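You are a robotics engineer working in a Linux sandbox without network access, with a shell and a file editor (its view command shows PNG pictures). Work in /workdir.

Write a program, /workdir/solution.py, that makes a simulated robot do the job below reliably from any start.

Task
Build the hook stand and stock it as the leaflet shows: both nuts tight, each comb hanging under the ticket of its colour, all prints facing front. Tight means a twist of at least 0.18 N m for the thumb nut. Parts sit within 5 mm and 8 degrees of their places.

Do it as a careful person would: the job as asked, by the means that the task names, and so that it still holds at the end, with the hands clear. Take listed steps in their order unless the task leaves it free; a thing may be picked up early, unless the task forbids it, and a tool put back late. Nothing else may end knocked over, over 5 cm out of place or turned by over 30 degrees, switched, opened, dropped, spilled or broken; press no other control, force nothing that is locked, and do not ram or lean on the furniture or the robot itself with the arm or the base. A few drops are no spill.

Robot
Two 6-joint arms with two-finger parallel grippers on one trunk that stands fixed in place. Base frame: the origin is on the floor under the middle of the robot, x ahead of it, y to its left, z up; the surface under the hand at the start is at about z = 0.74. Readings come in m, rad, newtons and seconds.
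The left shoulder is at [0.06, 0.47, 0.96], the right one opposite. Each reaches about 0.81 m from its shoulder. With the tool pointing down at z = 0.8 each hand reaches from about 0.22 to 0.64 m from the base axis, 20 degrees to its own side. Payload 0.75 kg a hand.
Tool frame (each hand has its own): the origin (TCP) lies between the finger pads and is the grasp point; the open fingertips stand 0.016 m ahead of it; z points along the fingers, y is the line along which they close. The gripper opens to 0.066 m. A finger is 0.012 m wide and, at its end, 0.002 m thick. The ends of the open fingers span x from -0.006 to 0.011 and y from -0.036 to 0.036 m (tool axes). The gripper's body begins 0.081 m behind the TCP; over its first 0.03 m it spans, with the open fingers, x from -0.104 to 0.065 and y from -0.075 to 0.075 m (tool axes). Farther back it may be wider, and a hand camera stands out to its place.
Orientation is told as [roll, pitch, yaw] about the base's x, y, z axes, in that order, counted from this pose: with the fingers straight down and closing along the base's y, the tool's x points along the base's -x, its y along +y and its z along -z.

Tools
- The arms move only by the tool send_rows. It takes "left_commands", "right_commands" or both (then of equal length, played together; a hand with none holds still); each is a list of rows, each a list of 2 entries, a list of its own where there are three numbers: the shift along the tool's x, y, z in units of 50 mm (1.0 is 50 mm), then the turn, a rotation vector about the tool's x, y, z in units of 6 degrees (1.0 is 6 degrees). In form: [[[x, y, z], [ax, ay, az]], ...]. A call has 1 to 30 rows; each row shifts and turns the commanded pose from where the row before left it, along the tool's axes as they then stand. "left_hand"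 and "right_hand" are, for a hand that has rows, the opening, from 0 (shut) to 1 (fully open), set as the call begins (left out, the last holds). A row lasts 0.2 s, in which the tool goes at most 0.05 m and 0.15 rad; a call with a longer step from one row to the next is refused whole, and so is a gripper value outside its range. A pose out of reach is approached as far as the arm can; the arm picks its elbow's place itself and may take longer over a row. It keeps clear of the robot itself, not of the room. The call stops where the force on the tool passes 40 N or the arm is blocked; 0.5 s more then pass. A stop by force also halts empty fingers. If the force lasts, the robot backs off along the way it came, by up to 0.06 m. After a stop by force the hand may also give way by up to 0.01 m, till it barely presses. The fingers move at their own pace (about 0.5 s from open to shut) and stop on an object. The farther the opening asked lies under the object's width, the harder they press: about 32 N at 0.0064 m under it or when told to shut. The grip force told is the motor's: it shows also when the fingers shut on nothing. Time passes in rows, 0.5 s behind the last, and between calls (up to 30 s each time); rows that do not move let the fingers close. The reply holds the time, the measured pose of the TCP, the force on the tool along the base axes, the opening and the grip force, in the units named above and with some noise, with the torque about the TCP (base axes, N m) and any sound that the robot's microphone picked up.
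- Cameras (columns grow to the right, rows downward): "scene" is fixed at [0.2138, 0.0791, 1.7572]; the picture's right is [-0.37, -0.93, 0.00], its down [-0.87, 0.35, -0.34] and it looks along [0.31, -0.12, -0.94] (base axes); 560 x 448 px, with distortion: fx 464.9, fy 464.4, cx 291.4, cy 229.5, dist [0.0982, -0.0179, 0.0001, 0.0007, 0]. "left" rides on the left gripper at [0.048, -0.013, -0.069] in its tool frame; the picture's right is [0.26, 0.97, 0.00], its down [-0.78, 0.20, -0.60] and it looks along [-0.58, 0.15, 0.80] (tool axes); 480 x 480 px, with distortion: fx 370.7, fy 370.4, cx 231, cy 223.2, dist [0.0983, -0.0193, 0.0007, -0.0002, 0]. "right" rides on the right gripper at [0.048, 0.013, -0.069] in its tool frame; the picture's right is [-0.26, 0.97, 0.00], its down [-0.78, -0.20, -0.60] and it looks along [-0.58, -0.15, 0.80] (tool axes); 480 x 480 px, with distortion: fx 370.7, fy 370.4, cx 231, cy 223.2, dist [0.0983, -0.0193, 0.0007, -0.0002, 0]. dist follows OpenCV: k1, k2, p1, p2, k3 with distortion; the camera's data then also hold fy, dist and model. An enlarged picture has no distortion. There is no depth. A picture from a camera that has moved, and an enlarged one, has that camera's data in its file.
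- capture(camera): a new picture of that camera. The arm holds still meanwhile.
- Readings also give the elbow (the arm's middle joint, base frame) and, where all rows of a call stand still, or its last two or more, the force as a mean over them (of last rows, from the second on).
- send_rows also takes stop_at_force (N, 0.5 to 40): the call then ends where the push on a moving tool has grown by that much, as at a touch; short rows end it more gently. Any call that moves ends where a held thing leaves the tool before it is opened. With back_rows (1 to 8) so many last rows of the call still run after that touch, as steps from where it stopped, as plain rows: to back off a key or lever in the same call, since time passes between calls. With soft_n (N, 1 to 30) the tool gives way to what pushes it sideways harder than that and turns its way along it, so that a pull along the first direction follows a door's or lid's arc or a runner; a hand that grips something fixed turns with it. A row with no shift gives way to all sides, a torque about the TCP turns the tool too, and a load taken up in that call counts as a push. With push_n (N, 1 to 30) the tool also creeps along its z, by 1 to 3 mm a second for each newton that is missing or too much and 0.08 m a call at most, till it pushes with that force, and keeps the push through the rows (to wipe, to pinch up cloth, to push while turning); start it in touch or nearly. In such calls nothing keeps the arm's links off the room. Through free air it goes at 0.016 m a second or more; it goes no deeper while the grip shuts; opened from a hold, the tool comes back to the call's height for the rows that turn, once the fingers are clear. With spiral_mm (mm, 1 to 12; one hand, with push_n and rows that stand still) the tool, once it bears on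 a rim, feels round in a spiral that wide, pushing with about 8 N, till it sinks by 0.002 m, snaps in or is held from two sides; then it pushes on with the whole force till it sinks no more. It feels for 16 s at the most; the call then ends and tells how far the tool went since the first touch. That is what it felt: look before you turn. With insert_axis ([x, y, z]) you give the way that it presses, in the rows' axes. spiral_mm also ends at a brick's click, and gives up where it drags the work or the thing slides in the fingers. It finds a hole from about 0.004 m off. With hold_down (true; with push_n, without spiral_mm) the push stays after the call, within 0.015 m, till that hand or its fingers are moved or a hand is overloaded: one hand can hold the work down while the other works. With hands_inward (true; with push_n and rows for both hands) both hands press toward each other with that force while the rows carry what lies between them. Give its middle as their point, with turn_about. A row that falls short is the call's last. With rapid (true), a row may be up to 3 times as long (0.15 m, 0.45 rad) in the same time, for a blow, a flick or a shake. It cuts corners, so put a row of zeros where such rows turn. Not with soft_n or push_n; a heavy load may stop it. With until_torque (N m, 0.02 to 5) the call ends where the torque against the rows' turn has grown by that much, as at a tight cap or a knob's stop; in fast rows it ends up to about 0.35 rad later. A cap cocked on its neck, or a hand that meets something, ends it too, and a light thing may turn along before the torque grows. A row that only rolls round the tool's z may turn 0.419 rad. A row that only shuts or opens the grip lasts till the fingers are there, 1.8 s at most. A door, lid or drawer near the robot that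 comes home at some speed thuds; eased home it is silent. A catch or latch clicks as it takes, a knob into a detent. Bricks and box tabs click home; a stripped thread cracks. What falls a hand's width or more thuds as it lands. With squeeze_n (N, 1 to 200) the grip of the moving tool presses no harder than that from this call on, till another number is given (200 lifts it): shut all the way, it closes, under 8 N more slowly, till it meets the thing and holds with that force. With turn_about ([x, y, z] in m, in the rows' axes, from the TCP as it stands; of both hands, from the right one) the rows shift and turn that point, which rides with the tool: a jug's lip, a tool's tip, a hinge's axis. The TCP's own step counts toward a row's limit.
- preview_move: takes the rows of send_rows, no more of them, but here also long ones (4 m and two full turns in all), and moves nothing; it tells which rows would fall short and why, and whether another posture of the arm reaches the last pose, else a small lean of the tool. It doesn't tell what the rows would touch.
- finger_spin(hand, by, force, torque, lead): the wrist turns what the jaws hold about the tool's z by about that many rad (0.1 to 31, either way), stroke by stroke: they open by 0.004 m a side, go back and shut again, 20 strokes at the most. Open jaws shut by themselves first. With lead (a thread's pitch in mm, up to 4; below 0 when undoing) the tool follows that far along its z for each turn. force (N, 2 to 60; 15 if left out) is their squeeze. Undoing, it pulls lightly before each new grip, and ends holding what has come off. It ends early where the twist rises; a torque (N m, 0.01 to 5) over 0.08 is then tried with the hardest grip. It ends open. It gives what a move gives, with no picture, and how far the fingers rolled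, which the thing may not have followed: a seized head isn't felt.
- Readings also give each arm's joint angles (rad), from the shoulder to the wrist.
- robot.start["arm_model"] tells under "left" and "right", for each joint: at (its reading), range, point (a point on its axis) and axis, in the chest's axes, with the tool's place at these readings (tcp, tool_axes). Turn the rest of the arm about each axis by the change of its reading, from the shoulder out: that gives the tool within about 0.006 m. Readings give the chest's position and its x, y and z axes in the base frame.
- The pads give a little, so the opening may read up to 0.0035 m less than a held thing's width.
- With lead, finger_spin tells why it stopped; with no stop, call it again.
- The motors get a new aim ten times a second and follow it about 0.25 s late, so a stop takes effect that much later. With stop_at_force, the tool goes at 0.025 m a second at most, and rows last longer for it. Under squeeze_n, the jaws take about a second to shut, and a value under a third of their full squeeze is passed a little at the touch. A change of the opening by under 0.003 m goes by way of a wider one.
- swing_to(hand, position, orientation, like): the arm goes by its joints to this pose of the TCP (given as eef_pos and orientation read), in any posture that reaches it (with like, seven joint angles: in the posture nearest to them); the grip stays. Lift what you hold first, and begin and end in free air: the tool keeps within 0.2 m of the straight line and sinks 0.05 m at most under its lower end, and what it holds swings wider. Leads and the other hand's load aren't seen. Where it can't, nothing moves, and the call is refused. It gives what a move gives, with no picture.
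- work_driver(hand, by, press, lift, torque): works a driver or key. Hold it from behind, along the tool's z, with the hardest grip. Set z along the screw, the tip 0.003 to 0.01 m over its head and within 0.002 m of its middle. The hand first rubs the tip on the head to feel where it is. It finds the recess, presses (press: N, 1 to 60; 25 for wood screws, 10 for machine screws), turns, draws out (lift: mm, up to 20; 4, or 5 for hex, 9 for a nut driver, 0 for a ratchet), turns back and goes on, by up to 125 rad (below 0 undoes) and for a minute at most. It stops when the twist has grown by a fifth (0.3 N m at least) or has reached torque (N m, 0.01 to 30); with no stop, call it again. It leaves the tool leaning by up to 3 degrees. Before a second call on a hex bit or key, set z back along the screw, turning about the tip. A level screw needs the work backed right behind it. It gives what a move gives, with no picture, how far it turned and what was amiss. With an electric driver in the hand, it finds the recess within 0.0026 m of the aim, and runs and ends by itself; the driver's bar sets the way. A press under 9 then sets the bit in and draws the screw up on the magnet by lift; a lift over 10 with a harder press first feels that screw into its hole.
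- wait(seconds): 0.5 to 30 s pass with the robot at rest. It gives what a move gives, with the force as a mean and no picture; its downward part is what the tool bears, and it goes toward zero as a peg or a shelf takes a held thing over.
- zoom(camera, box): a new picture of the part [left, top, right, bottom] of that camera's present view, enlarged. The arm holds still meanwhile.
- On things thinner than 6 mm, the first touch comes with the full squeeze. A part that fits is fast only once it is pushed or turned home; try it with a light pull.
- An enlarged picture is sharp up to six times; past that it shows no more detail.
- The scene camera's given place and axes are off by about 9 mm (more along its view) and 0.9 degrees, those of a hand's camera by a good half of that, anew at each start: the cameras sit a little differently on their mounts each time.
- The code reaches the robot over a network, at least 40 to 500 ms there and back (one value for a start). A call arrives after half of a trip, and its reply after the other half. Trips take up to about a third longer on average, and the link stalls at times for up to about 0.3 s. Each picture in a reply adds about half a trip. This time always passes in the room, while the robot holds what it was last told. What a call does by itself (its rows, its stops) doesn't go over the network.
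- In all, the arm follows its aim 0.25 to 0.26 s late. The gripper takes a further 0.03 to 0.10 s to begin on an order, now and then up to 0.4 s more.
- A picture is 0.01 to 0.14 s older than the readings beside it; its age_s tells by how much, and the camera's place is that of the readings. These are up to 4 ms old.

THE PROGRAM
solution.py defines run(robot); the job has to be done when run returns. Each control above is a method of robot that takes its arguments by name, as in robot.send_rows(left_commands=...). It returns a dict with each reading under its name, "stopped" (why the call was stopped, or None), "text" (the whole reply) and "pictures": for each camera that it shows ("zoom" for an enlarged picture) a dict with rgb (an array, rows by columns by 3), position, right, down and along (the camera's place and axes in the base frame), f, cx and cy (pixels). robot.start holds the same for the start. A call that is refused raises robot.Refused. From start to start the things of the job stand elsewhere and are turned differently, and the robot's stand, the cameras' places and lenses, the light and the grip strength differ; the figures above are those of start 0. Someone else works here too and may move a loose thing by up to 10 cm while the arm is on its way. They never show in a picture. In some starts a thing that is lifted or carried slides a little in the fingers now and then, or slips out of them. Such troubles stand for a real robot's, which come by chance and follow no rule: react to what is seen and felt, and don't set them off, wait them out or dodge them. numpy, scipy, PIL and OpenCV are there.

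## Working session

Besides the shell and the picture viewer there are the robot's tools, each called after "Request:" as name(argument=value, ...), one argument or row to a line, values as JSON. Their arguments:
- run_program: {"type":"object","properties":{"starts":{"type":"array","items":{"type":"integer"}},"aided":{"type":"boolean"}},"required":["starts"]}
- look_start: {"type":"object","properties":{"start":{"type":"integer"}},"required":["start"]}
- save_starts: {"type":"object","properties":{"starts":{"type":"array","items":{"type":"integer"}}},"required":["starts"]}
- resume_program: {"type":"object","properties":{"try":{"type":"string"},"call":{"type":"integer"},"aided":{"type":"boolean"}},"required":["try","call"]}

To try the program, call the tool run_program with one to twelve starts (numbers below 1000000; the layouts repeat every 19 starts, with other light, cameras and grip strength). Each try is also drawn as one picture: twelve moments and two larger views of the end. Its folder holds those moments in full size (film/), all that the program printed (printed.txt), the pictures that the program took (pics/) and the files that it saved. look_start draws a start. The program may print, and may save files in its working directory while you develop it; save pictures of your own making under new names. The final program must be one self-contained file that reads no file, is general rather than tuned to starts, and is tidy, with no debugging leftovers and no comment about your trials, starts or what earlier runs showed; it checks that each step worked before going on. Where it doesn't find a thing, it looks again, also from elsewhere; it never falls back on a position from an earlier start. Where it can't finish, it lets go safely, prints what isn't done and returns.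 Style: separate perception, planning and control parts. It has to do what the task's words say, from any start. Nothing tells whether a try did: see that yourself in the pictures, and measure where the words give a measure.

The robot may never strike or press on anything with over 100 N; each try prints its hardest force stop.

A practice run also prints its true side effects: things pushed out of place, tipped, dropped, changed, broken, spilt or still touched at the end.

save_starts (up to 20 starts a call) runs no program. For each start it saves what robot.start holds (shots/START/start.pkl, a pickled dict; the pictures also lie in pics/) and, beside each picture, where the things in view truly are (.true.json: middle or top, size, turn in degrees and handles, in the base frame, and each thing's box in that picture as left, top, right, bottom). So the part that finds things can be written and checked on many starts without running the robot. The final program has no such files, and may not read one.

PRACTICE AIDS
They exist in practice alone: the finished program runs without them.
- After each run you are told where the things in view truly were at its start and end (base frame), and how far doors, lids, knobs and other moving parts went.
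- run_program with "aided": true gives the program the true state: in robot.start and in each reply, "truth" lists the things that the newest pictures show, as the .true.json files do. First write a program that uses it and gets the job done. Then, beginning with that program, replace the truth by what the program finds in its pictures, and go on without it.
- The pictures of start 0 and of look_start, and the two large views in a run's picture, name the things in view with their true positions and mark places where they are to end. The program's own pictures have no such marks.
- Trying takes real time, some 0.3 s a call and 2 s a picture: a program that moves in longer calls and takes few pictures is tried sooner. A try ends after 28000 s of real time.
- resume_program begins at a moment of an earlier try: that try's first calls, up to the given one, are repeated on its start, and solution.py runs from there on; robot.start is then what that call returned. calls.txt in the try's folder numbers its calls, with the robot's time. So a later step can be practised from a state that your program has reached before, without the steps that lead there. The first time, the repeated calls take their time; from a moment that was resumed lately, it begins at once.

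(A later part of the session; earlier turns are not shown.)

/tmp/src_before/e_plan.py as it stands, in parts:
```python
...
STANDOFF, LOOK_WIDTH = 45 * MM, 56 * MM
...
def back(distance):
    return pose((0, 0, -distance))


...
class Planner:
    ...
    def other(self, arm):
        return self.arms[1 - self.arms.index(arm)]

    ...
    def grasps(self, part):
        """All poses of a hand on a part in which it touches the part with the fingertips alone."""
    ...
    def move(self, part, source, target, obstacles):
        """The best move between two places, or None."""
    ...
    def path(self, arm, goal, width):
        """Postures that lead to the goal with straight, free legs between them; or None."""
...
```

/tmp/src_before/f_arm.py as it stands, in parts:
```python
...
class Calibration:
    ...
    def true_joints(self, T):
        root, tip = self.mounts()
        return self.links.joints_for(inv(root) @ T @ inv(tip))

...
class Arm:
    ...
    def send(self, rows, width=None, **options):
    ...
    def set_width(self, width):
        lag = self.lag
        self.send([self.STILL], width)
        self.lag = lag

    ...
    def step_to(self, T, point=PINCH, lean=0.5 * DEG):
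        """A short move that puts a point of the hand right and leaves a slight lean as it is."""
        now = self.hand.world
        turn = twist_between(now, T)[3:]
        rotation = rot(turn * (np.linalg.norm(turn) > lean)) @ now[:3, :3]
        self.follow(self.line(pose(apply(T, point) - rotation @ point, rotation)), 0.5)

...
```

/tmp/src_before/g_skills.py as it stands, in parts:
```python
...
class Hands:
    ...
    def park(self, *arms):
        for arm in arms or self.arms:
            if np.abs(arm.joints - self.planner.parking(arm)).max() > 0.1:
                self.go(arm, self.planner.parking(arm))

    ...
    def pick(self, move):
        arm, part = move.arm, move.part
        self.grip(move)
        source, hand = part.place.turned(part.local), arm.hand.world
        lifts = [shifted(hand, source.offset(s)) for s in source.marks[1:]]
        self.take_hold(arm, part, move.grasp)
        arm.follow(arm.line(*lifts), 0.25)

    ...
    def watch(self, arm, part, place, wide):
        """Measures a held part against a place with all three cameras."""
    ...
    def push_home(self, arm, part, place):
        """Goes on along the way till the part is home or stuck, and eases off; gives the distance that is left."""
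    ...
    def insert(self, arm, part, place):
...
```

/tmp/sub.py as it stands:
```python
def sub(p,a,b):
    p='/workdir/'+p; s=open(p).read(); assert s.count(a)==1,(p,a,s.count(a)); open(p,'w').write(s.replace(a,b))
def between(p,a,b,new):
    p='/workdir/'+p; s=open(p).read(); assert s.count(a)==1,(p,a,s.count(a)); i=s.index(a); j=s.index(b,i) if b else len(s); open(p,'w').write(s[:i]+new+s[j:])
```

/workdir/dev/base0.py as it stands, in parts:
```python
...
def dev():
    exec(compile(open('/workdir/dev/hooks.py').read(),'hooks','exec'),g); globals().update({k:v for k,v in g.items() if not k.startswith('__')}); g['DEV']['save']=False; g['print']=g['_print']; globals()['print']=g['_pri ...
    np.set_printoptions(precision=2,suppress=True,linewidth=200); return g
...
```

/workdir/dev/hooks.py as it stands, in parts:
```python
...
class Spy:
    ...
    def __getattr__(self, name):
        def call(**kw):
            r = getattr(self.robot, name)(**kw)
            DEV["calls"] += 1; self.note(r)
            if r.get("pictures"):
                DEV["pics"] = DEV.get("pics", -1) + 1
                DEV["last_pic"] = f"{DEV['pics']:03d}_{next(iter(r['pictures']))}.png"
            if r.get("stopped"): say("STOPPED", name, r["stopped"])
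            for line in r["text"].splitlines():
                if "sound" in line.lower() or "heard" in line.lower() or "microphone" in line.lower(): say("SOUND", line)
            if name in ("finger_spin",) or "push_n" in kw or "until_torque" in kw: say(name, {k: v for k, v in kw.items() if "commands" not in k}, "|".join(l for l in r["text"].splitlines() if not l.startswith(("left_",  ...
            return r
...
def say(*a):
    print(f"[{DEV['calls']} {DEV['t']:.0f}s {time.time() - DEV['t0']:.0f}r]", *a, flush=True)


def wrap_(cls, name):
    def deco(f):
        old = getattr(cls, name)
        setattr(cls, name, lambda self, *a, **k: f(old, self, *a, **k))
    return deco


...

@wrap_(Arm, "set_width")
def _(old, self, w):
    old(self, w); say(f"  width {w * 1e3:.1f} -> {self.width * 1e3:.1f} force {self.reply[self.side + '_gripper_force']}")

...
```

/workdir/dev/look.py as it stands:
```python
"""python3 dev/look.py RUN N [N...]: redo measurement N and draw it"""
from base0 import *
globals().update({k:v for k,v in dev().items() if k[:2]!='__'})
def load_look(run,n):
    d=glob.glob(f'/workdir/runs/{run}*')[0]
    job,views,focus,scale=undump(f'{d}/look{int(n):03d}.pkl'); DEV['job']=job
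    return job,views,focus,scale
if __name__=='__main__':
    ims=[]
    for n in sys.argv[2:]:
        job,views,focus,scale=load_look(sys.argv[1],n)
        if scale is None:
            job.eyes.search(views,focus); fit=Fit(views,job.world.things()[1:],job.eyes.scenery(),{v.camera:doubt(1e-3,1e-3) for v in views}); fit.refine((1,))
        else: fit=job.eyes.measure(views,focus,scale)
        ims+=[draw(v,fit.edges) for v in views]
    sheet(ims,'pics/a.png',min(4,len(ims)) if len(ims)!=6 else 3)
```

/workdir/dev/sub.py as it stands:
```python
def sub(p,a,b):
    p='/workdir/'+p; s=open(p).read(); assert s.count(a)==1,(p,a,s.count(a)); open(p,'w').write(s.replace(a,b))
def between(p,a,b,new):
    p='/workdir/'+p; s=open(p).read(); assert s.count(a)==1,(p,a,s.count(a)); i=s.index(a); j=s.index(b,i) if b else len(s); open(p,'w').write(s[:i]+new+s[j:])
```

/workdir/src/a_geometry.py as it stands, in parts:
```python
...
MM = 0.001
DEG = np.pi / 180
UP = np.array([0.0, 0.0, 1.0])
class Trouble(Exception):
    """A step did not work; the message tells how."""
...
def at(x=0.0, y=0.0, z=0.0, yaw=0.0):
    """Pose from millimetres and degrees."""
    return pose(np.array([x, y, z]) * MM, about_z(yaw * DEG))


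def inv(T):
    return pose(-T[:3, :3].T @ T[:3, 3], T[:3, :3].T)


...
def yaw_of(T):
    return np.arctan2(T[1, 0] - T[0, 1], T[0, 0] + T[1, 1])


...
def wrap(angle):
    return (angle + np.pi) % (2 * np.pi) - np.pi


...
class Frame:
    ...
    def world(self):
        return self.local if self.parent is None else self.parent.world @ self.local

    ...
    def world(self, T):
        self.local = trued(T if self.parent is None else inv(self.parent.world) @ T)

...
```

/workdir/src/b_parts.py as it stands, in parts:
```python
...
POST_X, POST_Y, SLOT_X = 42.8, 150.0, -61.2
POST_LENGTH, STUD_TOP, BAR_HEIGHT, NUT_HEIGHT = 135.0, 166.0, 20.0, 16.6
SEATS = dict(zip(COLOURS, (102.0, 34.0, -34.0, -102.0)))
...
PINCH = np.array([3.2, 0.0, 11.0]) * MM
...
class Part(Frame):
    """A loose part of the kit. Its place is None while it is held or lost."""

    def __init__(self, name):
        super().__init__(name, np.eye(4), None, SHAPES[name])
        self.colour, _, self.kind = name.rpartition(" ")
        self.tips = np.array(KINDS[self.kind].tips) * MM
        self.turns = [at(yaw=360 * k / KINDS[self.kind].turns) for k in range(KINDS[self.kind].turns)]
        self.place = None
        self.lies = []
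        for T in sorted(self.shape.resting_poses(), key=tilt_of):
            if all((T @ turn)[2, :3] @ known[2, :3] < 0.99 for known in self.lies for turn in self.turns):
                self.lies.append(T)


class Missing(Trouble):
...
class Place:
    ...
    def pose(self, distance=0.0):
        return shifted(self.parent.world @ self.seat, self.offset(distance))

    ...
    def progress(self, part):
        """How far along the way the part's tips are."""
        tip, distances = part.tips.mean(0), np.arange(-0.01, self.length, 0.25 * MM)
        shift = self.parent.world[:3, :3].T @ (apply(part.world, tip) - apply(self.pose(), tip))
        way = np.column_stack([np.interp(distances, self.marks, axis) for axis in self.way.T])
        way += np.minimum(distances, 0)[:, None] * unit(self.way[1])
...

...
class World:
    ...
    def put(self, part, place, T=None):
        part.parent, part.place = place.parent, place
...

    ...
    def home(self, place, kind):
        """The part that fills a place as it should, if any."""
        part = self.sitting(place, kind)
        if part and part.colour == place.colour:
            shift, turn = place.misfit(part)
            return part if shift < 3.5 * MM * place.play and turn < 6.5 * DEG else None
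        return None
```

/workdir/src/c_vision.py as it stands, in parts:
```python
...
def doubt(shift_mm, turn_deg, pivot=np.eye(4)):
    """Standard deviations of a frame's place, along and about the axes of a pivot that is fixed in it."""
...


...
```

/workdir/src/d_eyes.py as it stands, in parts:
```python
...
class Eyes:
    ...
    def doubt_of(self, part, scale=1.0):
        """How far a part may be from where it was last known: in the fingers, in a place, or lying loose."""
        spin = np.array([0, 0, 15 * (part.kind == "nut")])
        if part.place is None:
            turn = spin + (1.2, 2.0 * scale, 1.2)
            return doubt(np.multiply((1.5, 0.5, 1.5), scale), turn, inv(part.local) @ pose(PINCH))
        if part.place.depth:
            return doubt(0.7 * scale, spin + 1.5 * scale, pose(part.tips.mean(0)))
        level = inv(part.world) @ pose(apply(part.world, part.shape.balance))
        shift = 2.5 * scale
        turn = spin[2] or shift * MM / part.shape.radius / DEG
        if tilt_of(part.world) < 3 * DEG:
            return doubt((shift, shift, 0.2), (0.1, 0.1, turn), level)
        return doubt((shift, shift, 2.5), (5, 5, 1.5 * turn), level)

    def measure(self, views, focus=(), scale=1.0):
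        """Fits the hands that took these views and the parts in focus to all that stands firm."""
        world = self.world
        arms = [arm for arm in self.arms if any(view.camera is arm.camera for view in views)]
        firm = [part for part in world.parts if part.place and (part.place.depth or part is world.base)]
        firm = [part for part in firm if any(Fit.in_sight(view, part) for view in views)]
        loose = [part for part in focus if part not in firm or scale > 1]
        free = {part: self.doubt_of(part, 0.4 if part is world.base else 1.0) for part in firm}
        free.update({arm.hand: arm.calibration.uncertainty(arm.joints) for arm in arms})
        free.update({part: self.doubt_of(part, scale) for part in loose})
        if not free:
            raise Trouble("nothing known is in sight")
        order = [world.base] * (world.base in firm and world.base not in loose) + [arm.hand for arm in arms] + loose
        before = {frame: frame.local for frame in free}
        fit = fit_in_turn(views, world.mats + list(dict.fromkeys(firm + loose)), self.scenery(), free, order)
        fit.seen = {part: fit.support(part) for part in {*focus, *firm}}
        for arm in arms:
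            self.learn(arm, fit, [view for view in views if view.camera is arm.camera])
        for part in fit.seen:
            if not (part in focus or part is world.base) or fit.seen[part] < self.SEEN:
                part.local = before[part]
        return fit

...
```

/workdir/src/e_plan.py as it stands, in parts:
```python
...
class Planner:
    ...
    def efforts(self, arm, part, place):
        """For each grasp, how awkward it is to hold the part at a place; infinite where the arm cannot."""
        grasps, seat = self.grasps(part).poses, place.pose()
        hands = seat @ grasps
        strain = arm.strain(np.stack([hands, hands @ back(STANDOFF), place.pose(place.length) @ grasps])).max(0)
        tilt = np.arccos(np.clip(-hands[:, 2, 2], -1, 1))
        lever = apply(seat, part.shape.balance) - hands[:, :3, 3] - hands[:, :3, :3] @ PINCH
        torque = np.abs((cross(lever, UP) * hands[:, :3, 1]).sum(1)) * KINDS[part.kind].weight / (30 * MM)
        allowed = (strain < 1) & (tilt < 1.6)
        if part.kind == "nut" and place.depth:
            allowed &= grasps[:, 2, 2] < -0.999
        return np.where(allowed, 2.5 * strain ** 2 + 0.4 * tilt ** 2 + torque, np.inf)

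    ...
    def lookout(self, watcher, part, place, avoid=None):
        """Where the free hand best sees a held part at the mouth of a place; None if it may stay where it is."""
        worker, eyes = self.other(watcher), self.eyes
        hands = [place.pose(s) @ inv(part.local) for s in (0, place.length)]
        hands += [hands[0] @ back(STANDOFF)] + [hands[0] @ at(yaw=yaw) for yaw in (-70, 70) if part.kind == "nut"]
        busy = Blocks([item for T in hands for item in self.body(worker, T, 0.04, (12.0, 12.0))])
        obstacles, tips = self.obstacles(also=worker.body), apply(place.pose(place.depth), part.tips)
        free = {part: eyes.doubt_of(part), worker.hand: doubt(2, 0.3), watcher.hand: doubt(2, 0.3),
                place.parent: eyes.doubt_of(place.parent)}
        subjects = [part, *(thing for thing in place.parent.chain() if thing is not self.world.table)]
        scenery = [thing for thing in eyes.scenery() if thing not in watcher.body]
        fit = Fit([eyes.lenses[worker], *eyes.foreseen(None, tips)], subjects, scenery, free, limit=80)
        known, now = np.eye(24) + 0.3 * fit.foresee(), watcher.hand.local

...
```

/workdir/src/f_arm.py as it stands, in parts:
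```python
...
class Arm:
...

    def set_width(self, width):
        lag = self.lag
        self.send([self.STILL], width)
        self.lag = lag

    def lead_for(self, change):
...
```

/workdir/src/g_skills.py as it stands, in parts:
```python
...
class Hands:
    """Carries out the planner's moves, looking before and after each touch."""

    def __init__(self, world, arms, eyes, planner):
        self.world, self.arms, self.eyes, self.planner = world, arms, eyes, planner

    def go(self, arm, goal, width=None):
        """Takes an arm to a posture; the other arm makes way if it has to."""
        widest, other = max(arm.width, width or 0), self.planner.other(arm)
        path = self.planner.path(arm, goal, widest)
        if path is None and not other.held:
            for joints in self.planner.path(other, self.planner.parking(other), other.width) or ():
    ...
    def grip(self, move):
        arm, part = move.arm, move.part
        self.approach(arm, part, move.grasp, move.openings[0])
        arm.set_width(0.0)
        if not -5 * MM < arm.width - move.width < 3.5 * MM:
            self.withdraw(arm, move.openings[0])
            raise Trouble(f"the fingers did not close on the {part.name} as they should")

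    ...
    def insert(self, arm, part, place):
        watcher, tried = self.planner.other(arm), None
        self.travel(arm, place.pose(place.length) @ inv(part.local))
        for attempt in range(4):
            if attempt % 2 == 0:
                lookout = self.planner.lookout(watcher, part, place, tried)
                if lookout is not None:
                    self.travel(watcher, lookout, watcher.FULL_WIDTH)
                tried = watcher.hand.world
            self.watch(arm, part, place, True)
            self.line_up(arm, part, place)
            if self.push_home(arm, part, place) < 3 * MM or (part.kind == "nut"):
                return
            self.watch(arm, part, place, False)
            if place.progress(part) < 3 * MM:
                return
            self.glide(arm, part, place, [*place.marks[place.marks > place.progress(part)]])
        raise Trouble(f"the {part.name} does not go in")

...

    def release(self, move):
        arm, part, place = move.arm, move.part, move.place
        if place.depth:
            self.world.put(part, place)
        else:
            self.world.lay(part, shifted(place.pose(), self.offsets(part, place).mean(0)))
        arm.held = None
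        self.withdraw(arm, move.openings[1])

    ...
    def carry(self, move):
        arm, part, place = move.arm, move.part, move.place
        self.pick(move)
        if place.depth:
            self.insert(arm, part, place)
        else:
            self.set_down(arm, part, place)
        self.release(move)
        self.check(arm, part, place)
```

```bash
cd /workdir && grep -v "^\[.* send_rows {" runs/021_start0/log.txt | cut -c1-250 | head -50; cut -c1-220 runs/021_start0/printed.txt | head -40
```

```text
[461 641s 9r]   width 40.0 -> 40.2 force 0.0
[464 645s 15r]  look1 x1.0 000_zoom:0.77/397 001_left:0.56/508 | nut:0.49/69 | left hand [-0.  -0.4  0.6  0.  -0.   0. ]; right hand [ 1.  -1.9  0.8  0.2  0.2  0.1]; nut [-0.3 -0.1  0.4 -0.2  0.3 -6.1]; base [ 0.6 -0.2  0.   0.   0.   0.1] 1.0s
[465 648s 17r]    step err [-0.1 -0.8 -4.1] 0.9d lag [  5.  -13.2   4.3  -2.4  -4.2   2.7] F [ 11.8 -12.9   1.6] 
[468 656s 26r]   width 40.0 -> 39.5 force 0.0
[471 659s 31r]  look2 x1.0 002_zoom:0.72/370 003_left:0.57/522 | nut:0.74/73 | left hand [ 0.2  0.2  0.6 -0.  -0.   0.1]; right hand [ 0.3 -0.8  0.8  0.   0.1  0. ]; nut [ 0.3 -0.  -0.5  1.3 -1.4 -4.9]; base [ 0.5 -0.2  0.   0.   0.   0.2] 0.8s
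[472 662s 32r]    step err [-0.5  1.  -1.1] 0.5d lag [  2.9 -13.1   0.6   1.   -4.9   8.6] F [-1.5  1.6 -5.5] 
[475 669s 42r]   width 40.0 -> 40.3 force 0.0
[478 673s 47r]  look3 x1.0 004_zoom:0.63/381 005_left:0.61/523 | nut:0.76/67 | left hand [ 0.1  0.1 -0.  -0.1  0.   0. ]; right hand [ 0.9 -1.5  0.6  0.3  0.2 -0. ]; nut [-0.6 -0.2 -0.6  0.4 -1.3  4.6]; base [-0. -0.  0.  0.  0. -0.] 0.8s
[479 675s 49r]    step err [-0.7  0.9 -1.9] 0.4d lag [  2.5  -6.7 -10.4   4.4   8.8   8.5] F [ 4.6 -5.7  2.5] 
[482 684s 60r]   width 40.0 -> 39.7 force 0.0
[485 687s 66r]  look4 x1.0 006_zoom:0.57/348 007_left:0.58/505 | nut:0.65/71 | left hand [-0.3 -0.4  0.1  0.  -0.1  0. ]; right hand [ 0.8  0.6  0.4 -0.1  0.1 -0. ]; nut [ 0.5 -0.4 -0.4  0.   0.3 10.5]; base [ 0.4 -0.2 -0.   0.   0.   0.1] 0.7s
[486 690s 67r]    step err [ 0.9 -0.9  3.4] 0.5d lag [-0.9 -3.7 -5.4  7.4  1.1  2.6] F [-11.1   9.3  -2.6] 
[489 698s 77r]   width 40.0 -> 40.3 force 0.1
[492 701s 83r]  look5 x1.0 008_zoom:0.71/473 009_left:0.59/550 | nut:0.33/81 | left hand [ 0.9 -0.2 -0.5  0.1  0.2  0.1]; right hand [-0.8  0.5  0.4 -0.1 -0.1 -0. ]; base [ 0.3  0.  -0.   0.   0.  -0. ] 0.7s
[492 701s 84r]  look6 x3.5 008_zoom:0.75/484 009_left:0.62/543 | nut:0.74/72 | left hand [ 0.5  0.1 -0.2  0.   0.1  0. ]; right hand [-0.2  0.1 -0.2 -0.  -0.   0. ]; nut [ 0.9  1.3 -1.4 -0.8 -0.6  7.9]; base [ 0.   0.1 -0.   0.   0.  -0. ] 0.9s
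[493 705s 86r]    step err [ 0.3 -1.3 -2.2] 0.3d lag [  2.6 -13.    3.2   2.3  -0.9   7.6] F [ 13.  -10.4   0.3] 
[496 714s 98r]   width 40.0 -> 40.1 force 0.0
[499 717s 104r]  look7 x1.0 010_zoom:0.73/327 011_left:0.59/516 | nut:0.77/63 | left hand [ 0.1  0.2 -0.  -0.  -0.1  0. ]; right hand [ 0.1  0.2  0.2 -0.1 -0.1  0. ]; nut [ 0.1 -0.1 -0.7  0.1 -0.4  4.2]; base [ 0.  -0.1 -0.   0.   0.   0. ] 1.0s
[500 720s 105r]    step err [-0.5 -0.2  0.9] 0.1d lag [ 3.9 -7.6 -2.6  2.7 -0.7  7.6] F [-2.4  1.9 -5.2] 
[503 728s 114r]   width 40.0 -> 39.6 force 0.0
[506 731s 119r]  look8 x1.0 012_zoom:0.69/383 013_left:0.62/526 | nut:0.78/61 | left hand [ 0.  -0.1  0.2 -0.   0.1  0. ]; right hand [ 0.4  0.1  0.3 -0.   0.1  0. ]; nut [ 0.1  0.  -0.7  0.  -0.2  5.9]; base [ 0.   0.1 -0.  -0.   0.   0. ] 1.1s
[507 734s 120r]    step err [ 0.  -0.9  1.8] 0.6d lag [ 3.8 -4.   0.4  2.6 -0.9  9. ] F [ 3.1 -1.3  3.8] 
[509 738s 126r] STOPPED send_rows stopped in row 5 (left hand): the torque grew by the amount asked; the commanded pose is now the measured one
[509 738s 126r] CHECKPOINT 509 seated
[510 739s 127r]   width 40.0 -> 39.8 force 0.1
[513 741s 131r]  look9 x1.0 014_zoom:0.71/464 015_left:0.67/571 | nut:0.73/91 | left hand [ 1.8  0.5  1.  -0.1  0.4  0.2]; right hand [-0.5  0.9 -0.6 -0.1 -0.1 -0.1]; nut [-0.4 -0.3 -0.7 -2.8  1.3  7.2]; base [-0.8  0.8 -0.1 -0.   0.1 -0.2] 1.0s
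[525 755s 149r]   width 40.0 -> 40.6 force 0.0
[527 755s 152r]  look10 x1.0 016_zoom:0.70/420 017_left:0.69/633 | nut:0.55/68 | left hand [-0.1  0.1  0.8 -0.   0.1 -0. ]; right hand [-0.9  2.6 -0.1 -0.4 -0.1 -0.1]; nut [ 0.1 -0.2  0.1 -0.8  1.5 -2.6]; base [-0.9  0.3  0.1 -0.  -0.  -0.1] 1.1s
roll 5.07 {'until_torque': 0.15} t 640.0 went 5.063 lag 0.012 d [-0.  -2.7 -2.3] T [-0.45, -0.24, 0.02] F [-2.1, -0.4, 2.7] w 0.0273 31.7 None
roll -5.40 {} t 644.9 went -5.39 lag -0.008 d [-0.4  2.5 -1.7] T [-0.01, 0.0, -0.03] F [-7.8, 7.4, -0.2] w 0.0402 0.1 None
s 6.500000000000014 0.4925639222882552
roll 5.40 {'until_torque': 0.12} t 654.5 went 5.397 lag 0.01 d [ 0.1  0.4 -1.7] T [0.17, 0.04, 0.05] F [9.6, -10.4, -0.1] w 0.0273 9.5 None
roll -5.43 {} t 659.2 went -5.415 lag -0.014 d [0.  0.5 1.9] T [-0.2, -0.23, -0.03] F [0.9, -1.6, -4.4] w 0.0395 0.1 None
s 5.750000000000014 0.7384047123506955
roll 5.40 {'until_torque': 0.12} t 668.0 went 5.393 lag 0.013 d [-0.6 -0.7 -1.4] T [0.17, 0.11, 0.05] F [10.2, -6.6, 0.1] w 0.0274 9.5 None
roll -5.41 {} t 672.7 went -5.389 lag -0.009 d [-0.2  0.5  3.2] T [-0.19, -0.21, 0.02] F [-0.9, 1.0, -5.0] w 0.0403 0.1 None
s 5.250000000000013 0.7632352322830336
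roll 5.40 {'until_torque': 0.12} t 682.6 went 5.395 lag 0.01 d [ 0.  -1.8 -2. ] T [0.08, -0.12, 0.03] F [-3.4, 3.0, -0.4] w 0.026 9.8 None
roll -5.41 {} t 687.4 went -5.392 lag -0.009 d [-0.3  0.7  2.1] T [0.22, 0.14, -0.03] F [-3.5, 3.0, -0.4] w 0.0397 0.1 None
s 4.750000000000013 0.6547583877425327
roll 5.40 {'until_torque': 0.12} t 696.4 went 5.388 lag 0.018 d [-0.6 -0.7 -2.2] T [0.25, 0.2, 0.05] F [-1.6, 0.4, 0.6] w 0.0262 10.1 None
roll -5.41 {} t 701.3 went -5.405 lag 0.003 d [1.1 0.4 2.2] T [0.16, 0.15, -0.02] F [0.0, 0.3, 1.9] w 0.0403 0.0 None
s 3.500000000000012 0.7395535393238252
roll 5.40 {'until_torque': 0.12} t 711.6 went 5.392 lag 0.014 d [-1.9  0.4 -1.1] T [0.24, 0.2, 0.06] F [10.4, -8.9, -0.4] w 0.0272 9.6 None
roll -5.39 {} t 717.1 went -5.372 lag -0.003 d [ 0.8 -0.9  1.7] T [-0.03, -0.08, 0.0] F [6.8, -6.4, -1.7] w 0.0401 0.0 None
s 2.750000000000011 0.7735676729617335
roll 5.40 {'until_torque': 0.12} t 726.5 went 5.388 lag 0.02 d [-1.7 -0.6 -0.8] T [-0.2, -0.07, 0.03] F [-3.7, 2.5, -0.2] w 0.0276 9.7 None
roll -5.41 {} t 731.2 went -5.391 lag -0.004 d [1.8 0.8 2.3] T [0.08, 0.05, 0.05] F [3.7, -3.1, -2.3] w 0.0396 0.0 None
s 2.0000000000000107 0.7751402331056798
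[509 738s 126r] STOPPED send_rows stopped in row 5 (left hand): the torque grew by the amount asked; the commanded pose is now the measured one
roll 5.40 {'until_torque': 0.12} t 738.1 went 1.028 lag 0.007 d [-1.5 -0.3 -1.6] T [0.1, 0.17, -0.18] F [2.8, -3.0, 1.7] w 0.0259 8.7 stopped in row 5 (left hand): the torque grew by the amount asked; the commanded pose 
roll 1.68 {} t 741.0 went 1.666 lag 0.027 d [-0.3  0.4  0.1] T [-0.13, -0.22, -0.01] F [-3.5, 2.0, -2.6] w 0.0398 0.0 None
s 1.2500000000000098 0.7332956142478877
roll 0.03 {} t 744.8 went 0.009 lag 0.04 d [ 0. -0.  0.] T [0.06, 0.3, 0.27] F [3.6, -1.8, 2.5] w 0.0255 32.4 None
roll 0.03 {} t 745.7 went 0.025 lag 0.045 d [0.  0.1 0. ] T [0.08, 0.33, 0.35] F [3.8, -2.4, 3.1] w 0.0255 32.1 None
roll 0.03 {} t 746.6 went 0.03 lag 0.046 d [-0. -0. -0.] T [0.08, 0.42, 0.31] F [5.2, -5.4, 5.3] w 0.0255 31.8 None
roll 0.03 {} t 747.6 went 0.034 lag 0.042 d [0.1 0.1 0. ] T [0.06, 0.39, 0.34] F [0.1, -0.2, 1.1] w 0.0255 31.6 None
roll 0.03 {} t 748.5 went 0.03 lag 0.042 d [-0. -0. -0.] T [0.04, 0.34, 0.35] F [0.8, -1.1, 1.9] w 0.0255 32.3 None
roll 0.03 {} t 749.5 went 0.029 lag 0.043 d [0.1 0.1 0.1] T [0.06, 0.44, 0.41] F [0.6, -0.7, 3.0] w 0.0255 31.9 None
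roll 0.03 {} t 750.4 went 0.024 lag 0.05 d [-0.1 -0.  -0.1] T [0.11, 0.57, 0.4] F [6.6, -4.4, 6.1] w 0.0255 32.0 None
roll 0.03 {} t 751.4 went 0.028 lag 0.051 d [-0.   0.1 -0. ] T [0.19, 0.36, 0.4] F [0.1, -0.9, 0.6] w 0.0255 32.0 None
roll 0.03 {} t 752.3 went 0.034 lag 0.048 d [ 0. -0. -0.] T [-0.19, -0.14, 0.4] F [-4.2, 3.1, 0.8] w 0.0255 32.2 None
roll 0.03 {} t 753.3 went 0.025 lag 0.053 d [ 0.  -0.   0.1] T [-0.2, -0.25, 0.46] F [-4.6, 4.1, 0.6] w 0.0255 31.9 None
s 1.50000000000001 0.5452377631096983
FAILED Trouble('end') ['run:2468', 'patch:2519']
```

```bash
cd /workdir && rm -f pics/a.png && python3 dev/look.py 021_start0 1 10
```

```text
[0 0s 1r]  look1 x1.0 000_zoom:0.77/397 001_left:0.56/508 | nut:0.49/69 | left hand [-0.01 -0.37  0.6   0.   -0.01  0.03]; right hand [ 1.03 -1.86  0.76  0.2   0.17  0.14]; nut [-0.26 -0.14  0.4  -0.25  0.33 -6.1 ]; base [ 0.58 -0.15  0.02  0.01  0.04  0.07] 1.1s
[0 0s 2r]  look2 x1.0 016_zoom:0.70/420 017_left:0.69/633 | nut:0.55/68 | left hand [-0.11  0.1   0.82 -0.02  0.1  -0.04]; right hand [-0.85  2.64 -0.06 -0.36 -0.15 -0.1 ]; nut [ 0.1  -0.15  0.1  -0.79  1.47 -2.62]; base [-0.93  0.28  0.06 -0.   -0.01 -0.14] 1.1s
```

View /workdir/pics/a.png

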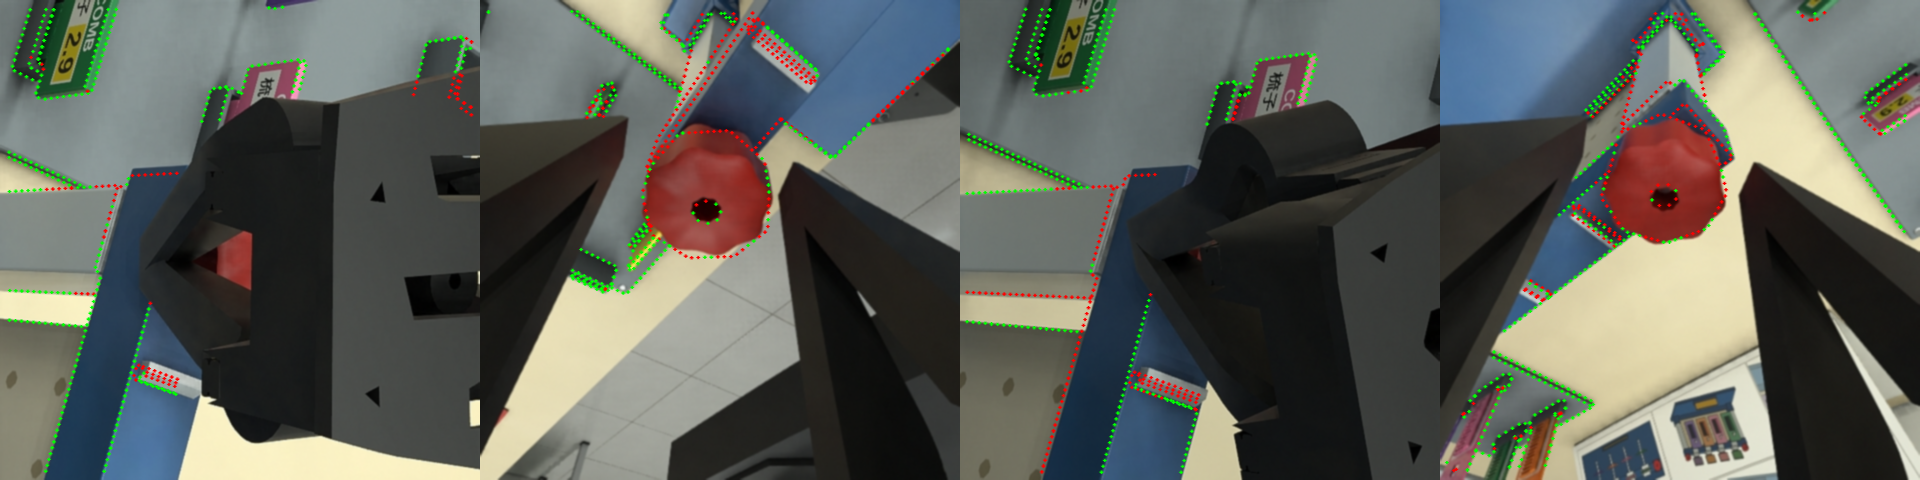

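```bash
cd /workdir && python3 - <<'E'
import sys; sys.path.insert(0,'dev')
from sub import *
sub('src/f_arm.py','''    def set_width(self, width):
        lag = self.lag
        self.send([self.STILL], width)
        self.lag = lag
''','''    def set_width(self, width, **options):
        lag = self.lag
        self.send([self.STILL], width, **options)
        self.lag = lag

    def shut(self, squeeze=200):
        self.set_width(0.0, squeeze_n=squeeze)

    def roll(self, goal, step=0.41, **options):
        """Turns the last joint alone to this angle; tells whether a rise in the torque ended that early."""
        angle = goal - self.command[5]
        count = int(abs(angle) / step) + 1
        rows = [[[0.0, 0.0, 0.0], [0.0, 0.0, angle / count / (6 * DEG)]]] * count
        self.command[5] = goal
        try:
            self.send(rows, **options)
        except Trouble:
            if "torque" not in self.reply["stopped"]:
                raise
        return bool(self.reply["stopped"])
''')
sub('src/g_skills.py','''        arm.set_width(0.0)
''','''        arm.shut()
''')
sub('src/g_skills.py','''            if self.push_home(arm, part, place) < 3 * MM or (part.kind == "nut"):
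                return
            self.watch(arm, part, place, False)
            if place.progress(part) < 3 * MM:
''','''            if self.push_home(arm, part, place) < enough:
                return
            self.watch(arm, part, place, False)
            if place.progress(part) < enough:
''')
sub('src/g_skills.py','''        watcher, tried = self.planner.other(arm), None
''','''        watcher, tried = self.planner.other(arm), None
        enough = place.depth - 2 * MM if part.kind == "nut" else 3 * MM
''')
sub('src/g_skills.py','''    def release(self, move):
        arm, part, place = move.arm, move.part, move.place
        if place.depth:
''','''    def start_thread(self, move):
        arm, nut, place = move.arm, move.part, move.place
        self.park(self.planner.other(arm))
        arm.roll(self.STROKE, 0.25, until_torque=0.15)
        self.world.put(nut, place, place.pose(place.progress(nut)))
        arm.held = None

    def regrip(self, move, angle, squeeze):
        """Opens the fingers round a nut, turns the wrist back to an angle and shuts them on the stud's axis."""
        arm, nut = move.arm, move.part
        arm.set_width(move.openings[1])
        arm.roll(angle)
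        aim = nut.world @ at(yaw=wrap(yaw_of(arm.hand.world @ inv(move.grasp)) - yaw_of(nut.world)) / DEG) @ move.grasp
        for _ in range(2):
            if np.linalg.norm((aim - arm.hand.world)[:3, 3] * [1, 1, 0.6]) > 1.8 * MM:
                arm.step_to(aim, PINCH * UP, 1.5 * DEG)
        arm.shut(squeeze)
        if arm.width < move.width - 6 * MM:
            raise Missing(nut)

    def tighten(self, move):
        """Spins a nut down with light, long strokes of the wrist, and pulls it tight with a slow one."""
        arm, nut = move.arm, move.part
        for _ in range(14):
            self.regrip(move, -self.STROKE, 12)
            seated = arm.roll(self.STROKE, 0.3, until_torque=0.1)
            drop = PITCH * MM * (arm.joints[5] + self.STROKE) / (2 * np.pi)
            nut.world = nut.place.pose(max(nut.place.progress(nut) - drop, MM))
            if seated:
                self.regrip(move, np.clip(arm.joints[5], -2.0, 1.2), 200)
                if arm.roll(arm.command[5] + 1.1, 0.04, until_torque=self.TWIST):
                    nut.tight = True
                    return
        raise Trouble("the nut does not get tight")

    def release(self, move):
        arm, part, place = move.arm, move.part, move.place
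        if place.depth:
''')
sub('src/g_skills.py','''        self.pick(move)
        if place.depth:
            self.insert(arm, part, place)
''','''        self.pick(move)
        if place.depth:
            self.insert(arm, part, place)
            if part.kind == "nut":
                self.start_thread(move)
                self.tighten(move)
''')
sub('src/g_skills.py','''looking before and after each touch."""
''','''looking before and after each touch."""
    STROKE, TWIST = 2.7, 0.28
''')
sub('src/b_parts.py','''POST_LENGTH, STUD_TOP, BAR_HEIGHT, NUT_HEIGHT = 135.0, 166.0, 20.0, 16.6''','''POST_LENGTH, STUD_TOP, BAR_HEIGHT, NUT_HEIGHT, PITCH = 135.0, 166.0, 20.0, 16.6, 1.0''')
sub('src/b_parts.py','''        self.place = None
        self.lies = []''','''        self.place, self.tight = None, False
        self.lies = []''')
sub('src/b_parts.py','''        if part and part.colour == place.colour:''','''        if part and part.colour == place.colour and (kind != "nut" or part.tight):''')
sub('src/b_parts.py','''    """A loose part of the kit. Its place is None while it is held or lost."""
''','''    """A loose part of the kit. Its place is None while it is held or lost."""
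    tight = False
''')
sub('src/b_parts.py','''        self.place, self.tight = None, False
''','''        self.place = None
''')
sub('src/e_plan.py','''            allowed &= grasps[:, 2, 2] < -0.999
''','''            allowed &= (grasps[:, 2, 2] < -0.999) & (arm.calibration.true_joints(hands)[:, 5] < 0)
''')
sub('src/e_plan.py','''        hands += [hands[0] @ back(STANDOFF)] + [hands[0] @ at(yaw=yaw) for yaw in (-70, 70) if part.kind == "nut"]
''','''        hands += [hands[0] @ back(STANDOFF)]
''')
sub('src/d_eyes.py','''        order = [world.base] * (world.base in firm and world.base not in loose) + [arm.hand for arm in arms] + loose
''','''        order = [world.base] * (world.base in firm and world.base not in loose) + [arm.hand for arm in arms]
        order += [part for part in focus[::-1] if part in free and part not in order]
''')
sub('src/d_eyes.py','''            return doubt(0.7 * scale, spin + 1.5 * scale, pose(part.tips.mean(0)))
''','''            sway = np.array([0.8, 0.8, 0]) * (part.kind == "bar")
            return doubt((sway + 0.7) * scale, spin + 1.5 * scale, pose(part.tips.mean(0)))
''')
sub('dev/hooks.py','''@wrap_(Arm, "set_width")
def _(old, self, w):
    old(self, w);''','''@wrap_(Arm, "roll")
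def _(old, self, goal, *a, **k):
    j = self.joints[5]; r = old(self, goal, *a, **k); say(f"  roll {j:.2f} -> {self.joints[5]:.2f} of {goal:.2f}", k, r, self.reply[self.side + "_wrist_torque"][2]); return r


@wrap_(Arm, "set_width")
def _(old, self, w, **k):
    old(self, w, **k);''')
sub('dev/hooks.py','''if r.get("stopped"): say("STOPPED", name, r["stopped"])''','''if r.get("stopped") and "torque grew" not in r["stopped"]: say("STOPPED", name, r["stopped"])''')
sub('dev/hooks.py',''' or "push_n" in kw or "until_torque" in kw:''',''' or "push_n" in kw:''')
E
./mk.sh 018_start0:422 comb
```

```text
(no output)
```

Request:
resume_program(
  try="018_start0",
  call=422,
  aided=true,
)

```text
start 0: the program ran to its end; ended at 779 s after 105 calls; force stops 1, the hardest at 40 N; side effects: hooks nut is still touched; picture: runs/022_start0/film.png
truly, at the start (base frame, m): hook stand base middle [0.577, -0.004, 0.762], turned -97.0 degrees; upright middle [0.655, 0.245, 0.829], turned -90.0 degrees; upright middle [0.655, 0.305, 0.829], turned -90.0 degrees; dotted back panel middle [0.52, 0.38, 0.812], turned 0.0 degrees; hook bar middle [0.438, -0.027, 0.751], turned -88.0 degrees; display hook middle [0.434, -0.233, 0.779], turned -90.0 degrees; green comb middle [0.647, -0.335, 0.801], turned -90.0 degrees; green ticket middle [0.465, 0.24, 0.766], turned -90.0 degrees; display hook middle [0.434, -0.285, 0.779], turned -90.0 degrees; pink comb middle [0.567, -0.255, 0.801], turned -90.0 degrees; pink ticket middle [0.545, 0.24, 0.766], turned -90.0 degrees; display hook middle [0.434, -0.337, 0.779], turned -90.0 degrees; orange comb middle [0.647, -0.255, 0.801], turned -90.0 degrees; orange ticket middle [0.465, 0.31, 0.766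], turned -90.0 degrees; display hook middle [0.434, -0.389, 0.779], turned -90.0 degrees; purple comb middle [0.567, -0.335, 0.801], turned -90.0 degrees
truly, at the end (base frame, m): hook stand base middle [0.386, 0.004, 0.762], turned -90.0 degrees; upright middle [0.428, -0.144, 0.837], turned -180.0 degrees; upright middle [0.431, 0.161, 0.867], turned 177.0 degrees; dotted back panel middle [0.43, 0.004, 0.82], turned -90.0 degrees; hook bar middle [0.427, 0.007, 0.916], turned -91.0 degrees; display hook middle [0.434, -0.233, 0.779], turned -90.0 degrees; green comb middle [0.647, -0.335, 0.801], turned -90.0 degrees; green ticket middle [0.465, 0.24, 0.766], turned -90.0 degrees; display hook middle [0.434, -0.285, 0.779], turned -90.0 degrees; pink comb middle [0.567, -0.255, 0.801], turned -90.0 degrees; pink ticket middle [0.545, 0.24, 0.766], turned -90.0 degrees; display hook middle [0.434, -0.337, 0.779], turned -90.0 degrees; orange comb middle [0.647, -0.255, 0.801], turned -90.0 degrees; orange ticket middle [0.465, 0.31, 0.766], turned -90.0 degrees; display hook middle [0.434, -0.389, 0.779], turned -90.0 degrees; purple comb middle [0.567, -0.335, 0.801], turned -90.0 degrees
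[527 778s 248r] STOPPED send_rows stopped in row 1 (left hand): the force on the tool passed its limit at 40 N (the readings are from after the stop); the commanded pose is now the measured one
FAILED Trouble('the left arm was stopped: stopped in row 1 (left hand): the force on the tool passed its limit at 40 N (the readings are from after the stop); the commanded pose is now the measured one') ['line_up:2120', 'glide:2114', 'step_to:1951', 'follow:1931', 'send:1886']
```

```bash
cd /workdir && cut -c1-250 runs/022_start0/log.txt | grep -v "width 45\|width 0.0" | tail -75
```

```text
[422 573s 2r]   path left 2 0.4s
[426 587s 16r]  look1 x1.0 000_left:0.72/424 001_zoom:0.62/366 | nut:0.65/62 | left hand [-0.3  0.3 -0.4 -0.2 -0.   0. ]; nut [ 0.7  0.1 -0.   0.  -0.  -0.6]; base [ 0.7 -0.4 -0.4 -0.3  0.  -0.1] 0.9s
[428 591s 18r]    step err [ 2.1 -0.7  0.7] 0.3d lag [ 7.1 -4.2  7.6  4.6 -7.6  2.9] F [ 0.2 -0.5  3.1] 
[429 592s 19r]    step err [ 1.6 -0.4 -0.1] 0.3d lag [ 6.5 -6.4 11.3  3.7 -5.6  3.9] F [ 2.  -0.8  4.4] 
[431 592s 22r]  look2 x1.0 002_left:0.63/464 003_zoom:0.63/373 | nut:0.55/67 | left hand [ 0.4 -0.3  0.6  0.1  0.   0.1]; nut [ 0.1  0.1 -0.   0.  -0.  -0.2]; base [-0. -0. -0. -0.  0.  0.] 0.7s
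[432 594s 23r]    step err [-0.2  0.5  0.2] 0.3d lag [ 5.4 -5.3 10.3  4.6 -6.3  5.3] F [ 1.9 -0.1  4.4] 
[433 595s 24r]    step err [-1.6  0.1 -0.4] 0.3d lag [ 4.7 -5.1  8.1 10.8 -9.1 -7.5] F [-5.6  3.8  4.3] 
[434 596s 24r]    step err [-1.5  0.6 -0.7] 0.6d lag [  5.2  -4.7   3.8  10.1  -8.5 -10.5] F [-9.3  4.   4. ] 
[436 598s 27r]   path left 2 0.3s
[439 613s 40r]   lookout [-181.3  -65.9  240.8] 0.6s
[439 613s 40r]   path right 2 0.2s
[445 618s 51r]  look3 x1.0 004_zoom:0.48/359 005_zoom:0.78/644 006_right:0.82/804 007_left:0.82/480 | nut:0.80/102 upright:0.64/85 | left hand [ 0.3  0.7  0.7 -0.   0.1 -0. ]; right hand [ 1.3  0.6  0.4  0.   0.  -0.2]; nut [ 0.2  0.3  0.1 -0.1  1.7 
[445 618s 51r]   watch: s 29.0 off [-1.7  0.   0. ] turn 2.2 spread [ 7.2  3.1  7.4  6.5  7.4 10.5]
[446 622s 54r]    step err [-0.5 -0.2 -0.2] 0.2d lag [-0.3 -0.4 -6.7  4.2  3.2 -2.7] F [-11.9  10.7  -3.1] s 23.8 off [-0.5 -0.2  0.1]
[447 623s 54r]    step err [ 1.1 -0.7  1.4] 0.3d lag [ 1.3 -3.1  2.3 -0.  -1.7 -2.7] F [-0.6  1.   2.5] s 21.0 off [ 0.9 -0.8 -0.1]
[448 624s 55r]    step err [-0.1 -0.6  0.2] 0.2d lag [ 1.1 -4.1  4.7  2.7 -2.9 -3.6] F [ 9.3 -9.5  2.3] s 16.8 off [ 0.2 -0.8 -0.1]
[449 625s 56r]    step err [-0.2 -0.1 -0.7] 0.2d lag [ 1.5 -4.3  2.6  2.7 -0.6 -2.8] F [10.2 -9.7  1.9] s 13.8 off [-0.1 -0.3 -0. ]
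[452 625s 61r]  look4 x1.0 008_zoom:0.51/315 009_zoom:0.71/535 010_left:0.78/509 | nut:0.68/83 upright:0.74/55 | left hand [-0.2 -0.4  0.2  0.1 -0.   0. ]; right hand [-1.3  0.3  0.4  0.  -0.1 -0. ]; nut [-0.  -0.   0.  -0.   0.2 -0.1]; upright [-0. 
[452 625s 61r]   watch: s 13.8 off [ 0.8 -0.7 -0.1] turn 0.3 spread [ 6.7  3.9  7.6  7.1  7.8 10.7]
[453 628s 63r]    step err [-0.4  0.3 -0.8] 0.3d lag [ 1.2 -3.8 -1.   3.3  1.3 -2.7] F [11.8 -9.9  1.5] s 12.0 off [-0.2  0.1 -0.1]
[454 629s 64r]    step err [-0.1  0.6  1. ] 0.2d lag [ 1.  -2.3  0.   1.8 -2.3 -2.6] F [ 0.6 -0.8  5. ] s 10.0 off [-0.1  0.7  0. ]
[455 630s 66r]    step err [ 0.5 -0.1 -0.2] 0.4d lag [ 0.4 -1.8 -1.2  1.8  1.  -1.8] F [ 2.3 -0.4  4.3] s 6.8 off [0.4 0.1 0.1]
[456 631s 67r]    step err [-0.2 -0.5  2.3] 0.1d lag [ 0.9 -1.8  6.4  3.3 -8.1 -1.7] F [ 1.4 -0.3 10.4] s 6.3 off [ 0.2 -0.4 -0.1]
[457 632s 68r]    step err [ 0.9 -1.1  2.9] 0.3d lag [  1.9  -0.4  14.2   2.1 -11.4  -0.9] F [ 5.1 -4.  14.7] s 6.0 off [ 1.2 -1.5  0.1]
[458 633s 70r]    step err [ 0.4 -0.6  2.7] 0.4d lag [  2.3   4.4  15.1   2.4 -10.2   1.4] F [ 7.8 -7.1 19. ] s 5.8 off [ 1.7 -2.2 -0. ]
[459 634s 72r]   path right 1 0.1s
[461 644s 85r]   roll -2.34 -> 2.69 of 2.70 {'until_torque': 0.15} False 0.04
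[463 649s 89r]   roll 2.70 -> -2.69 of -2.70 {} False -0.01
[464 650s 90r]    step err [ 1.9 -0.7 -0.8] 0.6d lag [  3.  -12.4   1.7   4.1   2.3   1. ] F [ 13.1 -11.    0.5] 
[465 651s 91r]    step err [ 0.1 -0.3 -0.3] 0.6d lag [  3.7 -15.1   5.2   3.3  -0.4   1.7] F [ 13.2 -10.8   0.3] 
[467 658s 99r]   roll -2.68 -> 2.70 of 2.70 {'until_torque': 0.1} False 0.02
[469 663s 104r]   roll 2.70 -> -2.69 of -2.70 {} False -0.01
[470 664s 105r]    step err [ 0.4 -0.9  2.3] 0.8d lag [ 3.9 -4.6 -2.9  3.9 -1.5  2.3] F [-11.2  10.3  -2.6] 
[472 672s 113r]   roll -2.70 -> 2.69 of 2.70 {'until_torque': 0.1} False 0.06
[474 676s 117r]   roll 2.70 -> -2.69 of -2.70 {} False 0.01
[475 677s 118r]    step err [ 1.2  0.8 -1.9] 0.6d lag [  1.7 -12.6   1.2   6.3   1.4  -4.6] F [ 12.6 -12.3  -0.1] 
[476 678s 119r]    step err [ 0.2  1.2 -1.8] 0.7d lag [ -0.6 -14.6  -1.6   6.8   2.5  -7.1] F [ 1.8 -0.9 -5.8] 
[478 686s 129r]   roll -2.69 -> 2.69 of 2.70 {'until_torque': 0.1} False 0.05
[480 691s 133r]   roll 2.69 -> -2.69 of -2.70 {} False 0.01
[481 692s 133r]    step err [1.1 1.6 1.9] 0.6d lag [-1.7 -1.9 -1.1  7.6 -2.  -7. ] F [ 2.2 -1.9  4.7] 
[482 693s 134r]    step err [0.4 0.3 0.7] 0.6d lag [-2.7 -1.6  0.8  7.7 -4.2 -7.9] F [ 1.9 -0.4  4.8] 
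[484 700s 144r]   roll -2.70 -> 2.69 of 2.70 {'until_torque': 0.1} False 0.04
[486 705s 148r]   roll 2.70 -> -2.70 of -2.70 {} False -0.03
[487 706s 149r]    step err [ 0.1  0.2 -0.1] 0.3d lag [ 3.2 -6.9 -6.2  5.6  1.1  2. ] F [-9.9  8.  -4.1] 
[489 713s 160r]   roll -2.69 -> 2.70 of 2.70 {'until_torque': 0.1} False 0.06
[491 718s 164r]   roll 2.70 -> -2.69 of -2.70 {} False 0.01
[493 724s 175r]   roll -2.70 -> 2.68 of 2.70 {'until_torque': 0.1} False 0.07
[495 729s 179r]   roll 2.70 -> -2.69 of -2.70 {} False 0.02
[496 730s 180r]    step err [ 0.   0.7 -1.7] 1.0d lag [ -1.1 -10.5  -4.9   6.4   3.7   4.4] F [ 14.2 -10.6   1.2] 
[498 734s 185r]   roll -2.71 -> -1.71 of 2.70 {'until_torque': 0.1} True -0.2
[500 736s 188r]   roll -1.73 -> -1.73 of -1.71 {} False 0.0
[502 743s 195r]   roll -1.73 -> -1.49 of -0.61 {'until_torque': 0.28} True 0.07
[506 745s 201r]  look5 x1.0 011_zoom:0.59/452 012_left:0.75/558 | nut:0.75/75 | left hand [ 0.3  0.5  0.2  0.  -0.1  0. ]; nut [ 0.5 -0.1 -0.  -0.1 -0.  20.3]; base [-0.   0.3 -0.  -0.   0.  -0. ] 0.9s
[506 745s 201r]  done; misfit [ 0.5 20.3]
[506 745s 201r] CHECKPOINT 506 nut
[506 745s 202r]  route nut None 1.4s
[506 745s 203r]  route nut 0.52 0.1s
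[506 745s 203r] CARRY nut left cost 0.52 width 28 open [45.5 45.5] from [423.  151.4 908.4  21.4   0.3] to [423.2 152.  908.4   1.2   0.3] depth 11 z [  0.  -0. -10.] [  0.1  -0.  -10. ] xz 0.0 strain 0.00 0.00
[506 745s 203r]   path left 1 0.1s
[508 751s 208r]  look6 x1.0 013_left:0.78/523 | nut:0.79/51 | left hand [ 1.  -0.   0.4  0.1  0.3  0. ]; nut [ 0.1  0.1  0.1  0.2 -0.7 -1.3]; base [ 0.4 -0.  -0.   0.  -0.   0. ] 0.4s
[510 755s 210r]    step err [ 0.4 -0.4  3.2] 0.4d lag [-1.5 -2.3 -2.9  2.8  1.3  0.3] F [ 2.6 -3.5  4. ] 
[511 756s 211r]    step err [-0.2  0.3  2.1] 0.6d lag [-1.6  3.7 -5.8  2.6  2.9  2.7] F [ 1.5 -1.4  5.1] 
[512 756s 212r]  look7 x1.0 014_left:0.70/541 | nut:0.79/61 | left hand [0.4 0.1 0.  0.  0.1 0. ]; nut [ 0.1  0.1  0.   0.3 -0.8 -0.2]; base [ 0.5 -0.3 -0.   0.   0.   0.1] 0.7s
[513 758s 214r]    step err [ 0.3 -0.6 -0.2] 0.2d lag [-0.5 -0.2 -0.2  1.4 -0.8  1.4] F [ 1.6 -2.1  3.9] 
[514 758s 214r]    step err [-0.2 -0.1  0.1] 0.3d lag [-0.7  2.3 -4.   2.7  3.4 -1.3] F [ 1.3 -2.7  4.2] 
[515 759s 215r]    step err [ 0.9 -0.3 -0. ] 0.3d lag [-1.5 -0.1 -0.1  3.   2.8 -1.9] F [ 1.2 -0.1  4.6] 
[517 762s 219r]   path left 1 0.0s
[518 764s 221r]   lookout [-181.3  -65.9  240.8] 0.6s
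[518 764s 221r]   path right 1 0.2s
[523 769s 236r]  look8 x1.0 015_zoom:0.39/363 016_zoom:0.41/649 017_right:0.63/804 018_left:0.76/468 | nut:0.67/95 upright:0.06/94 | left hand [ 0.3  0.2  0.1  0.   0.  -0. ]; right hand [ 2.4 -1.4  1.5  0.1  0.4  0.1]; nut [  2.6   0.3   0.6   0.1  
[523 769s 236r]   watch: s 30.8 off [ 0.2 -3.1  2.9] turn 17.8 spread [ 6.9  4.8  7.6  7.7  8.4 16.1]
[524 775s 243r]    step err [ 1.5 -1.3  6.2] 2.4d lag [-0.8 -9.3 -0.4  5.8  2.2 34.2] F [ 13.2 -13.2   1.2] s 30.3 off [ 1.5 -1.3 -0. ]
[525 776s 245r]    step err [ 1.8 -1.1 10.6] 1.2d lag [-3.8  4.8 11.9 11.2 -5.4 36.5] F [ 8.8 -6.9 17.8] s 30.0 off [ 1.9 -1.1  0.1]
[526 777s 246r]    step err [ 2.8 -0.9 13.5] 1.9d lag [-3.9 28.  18.9  6.8 -4.6 29.7] F [ 6.5 -6.5 27. ] s 30.0 off [ 2.9 -0.9 -0. ]
[527 778s 248r] STOPPED send_rows stopped in row 1 (left hand): the force on the tool passed its limit at 40 N (the readings are from after the stop); the commanded pose is now the measured one
```

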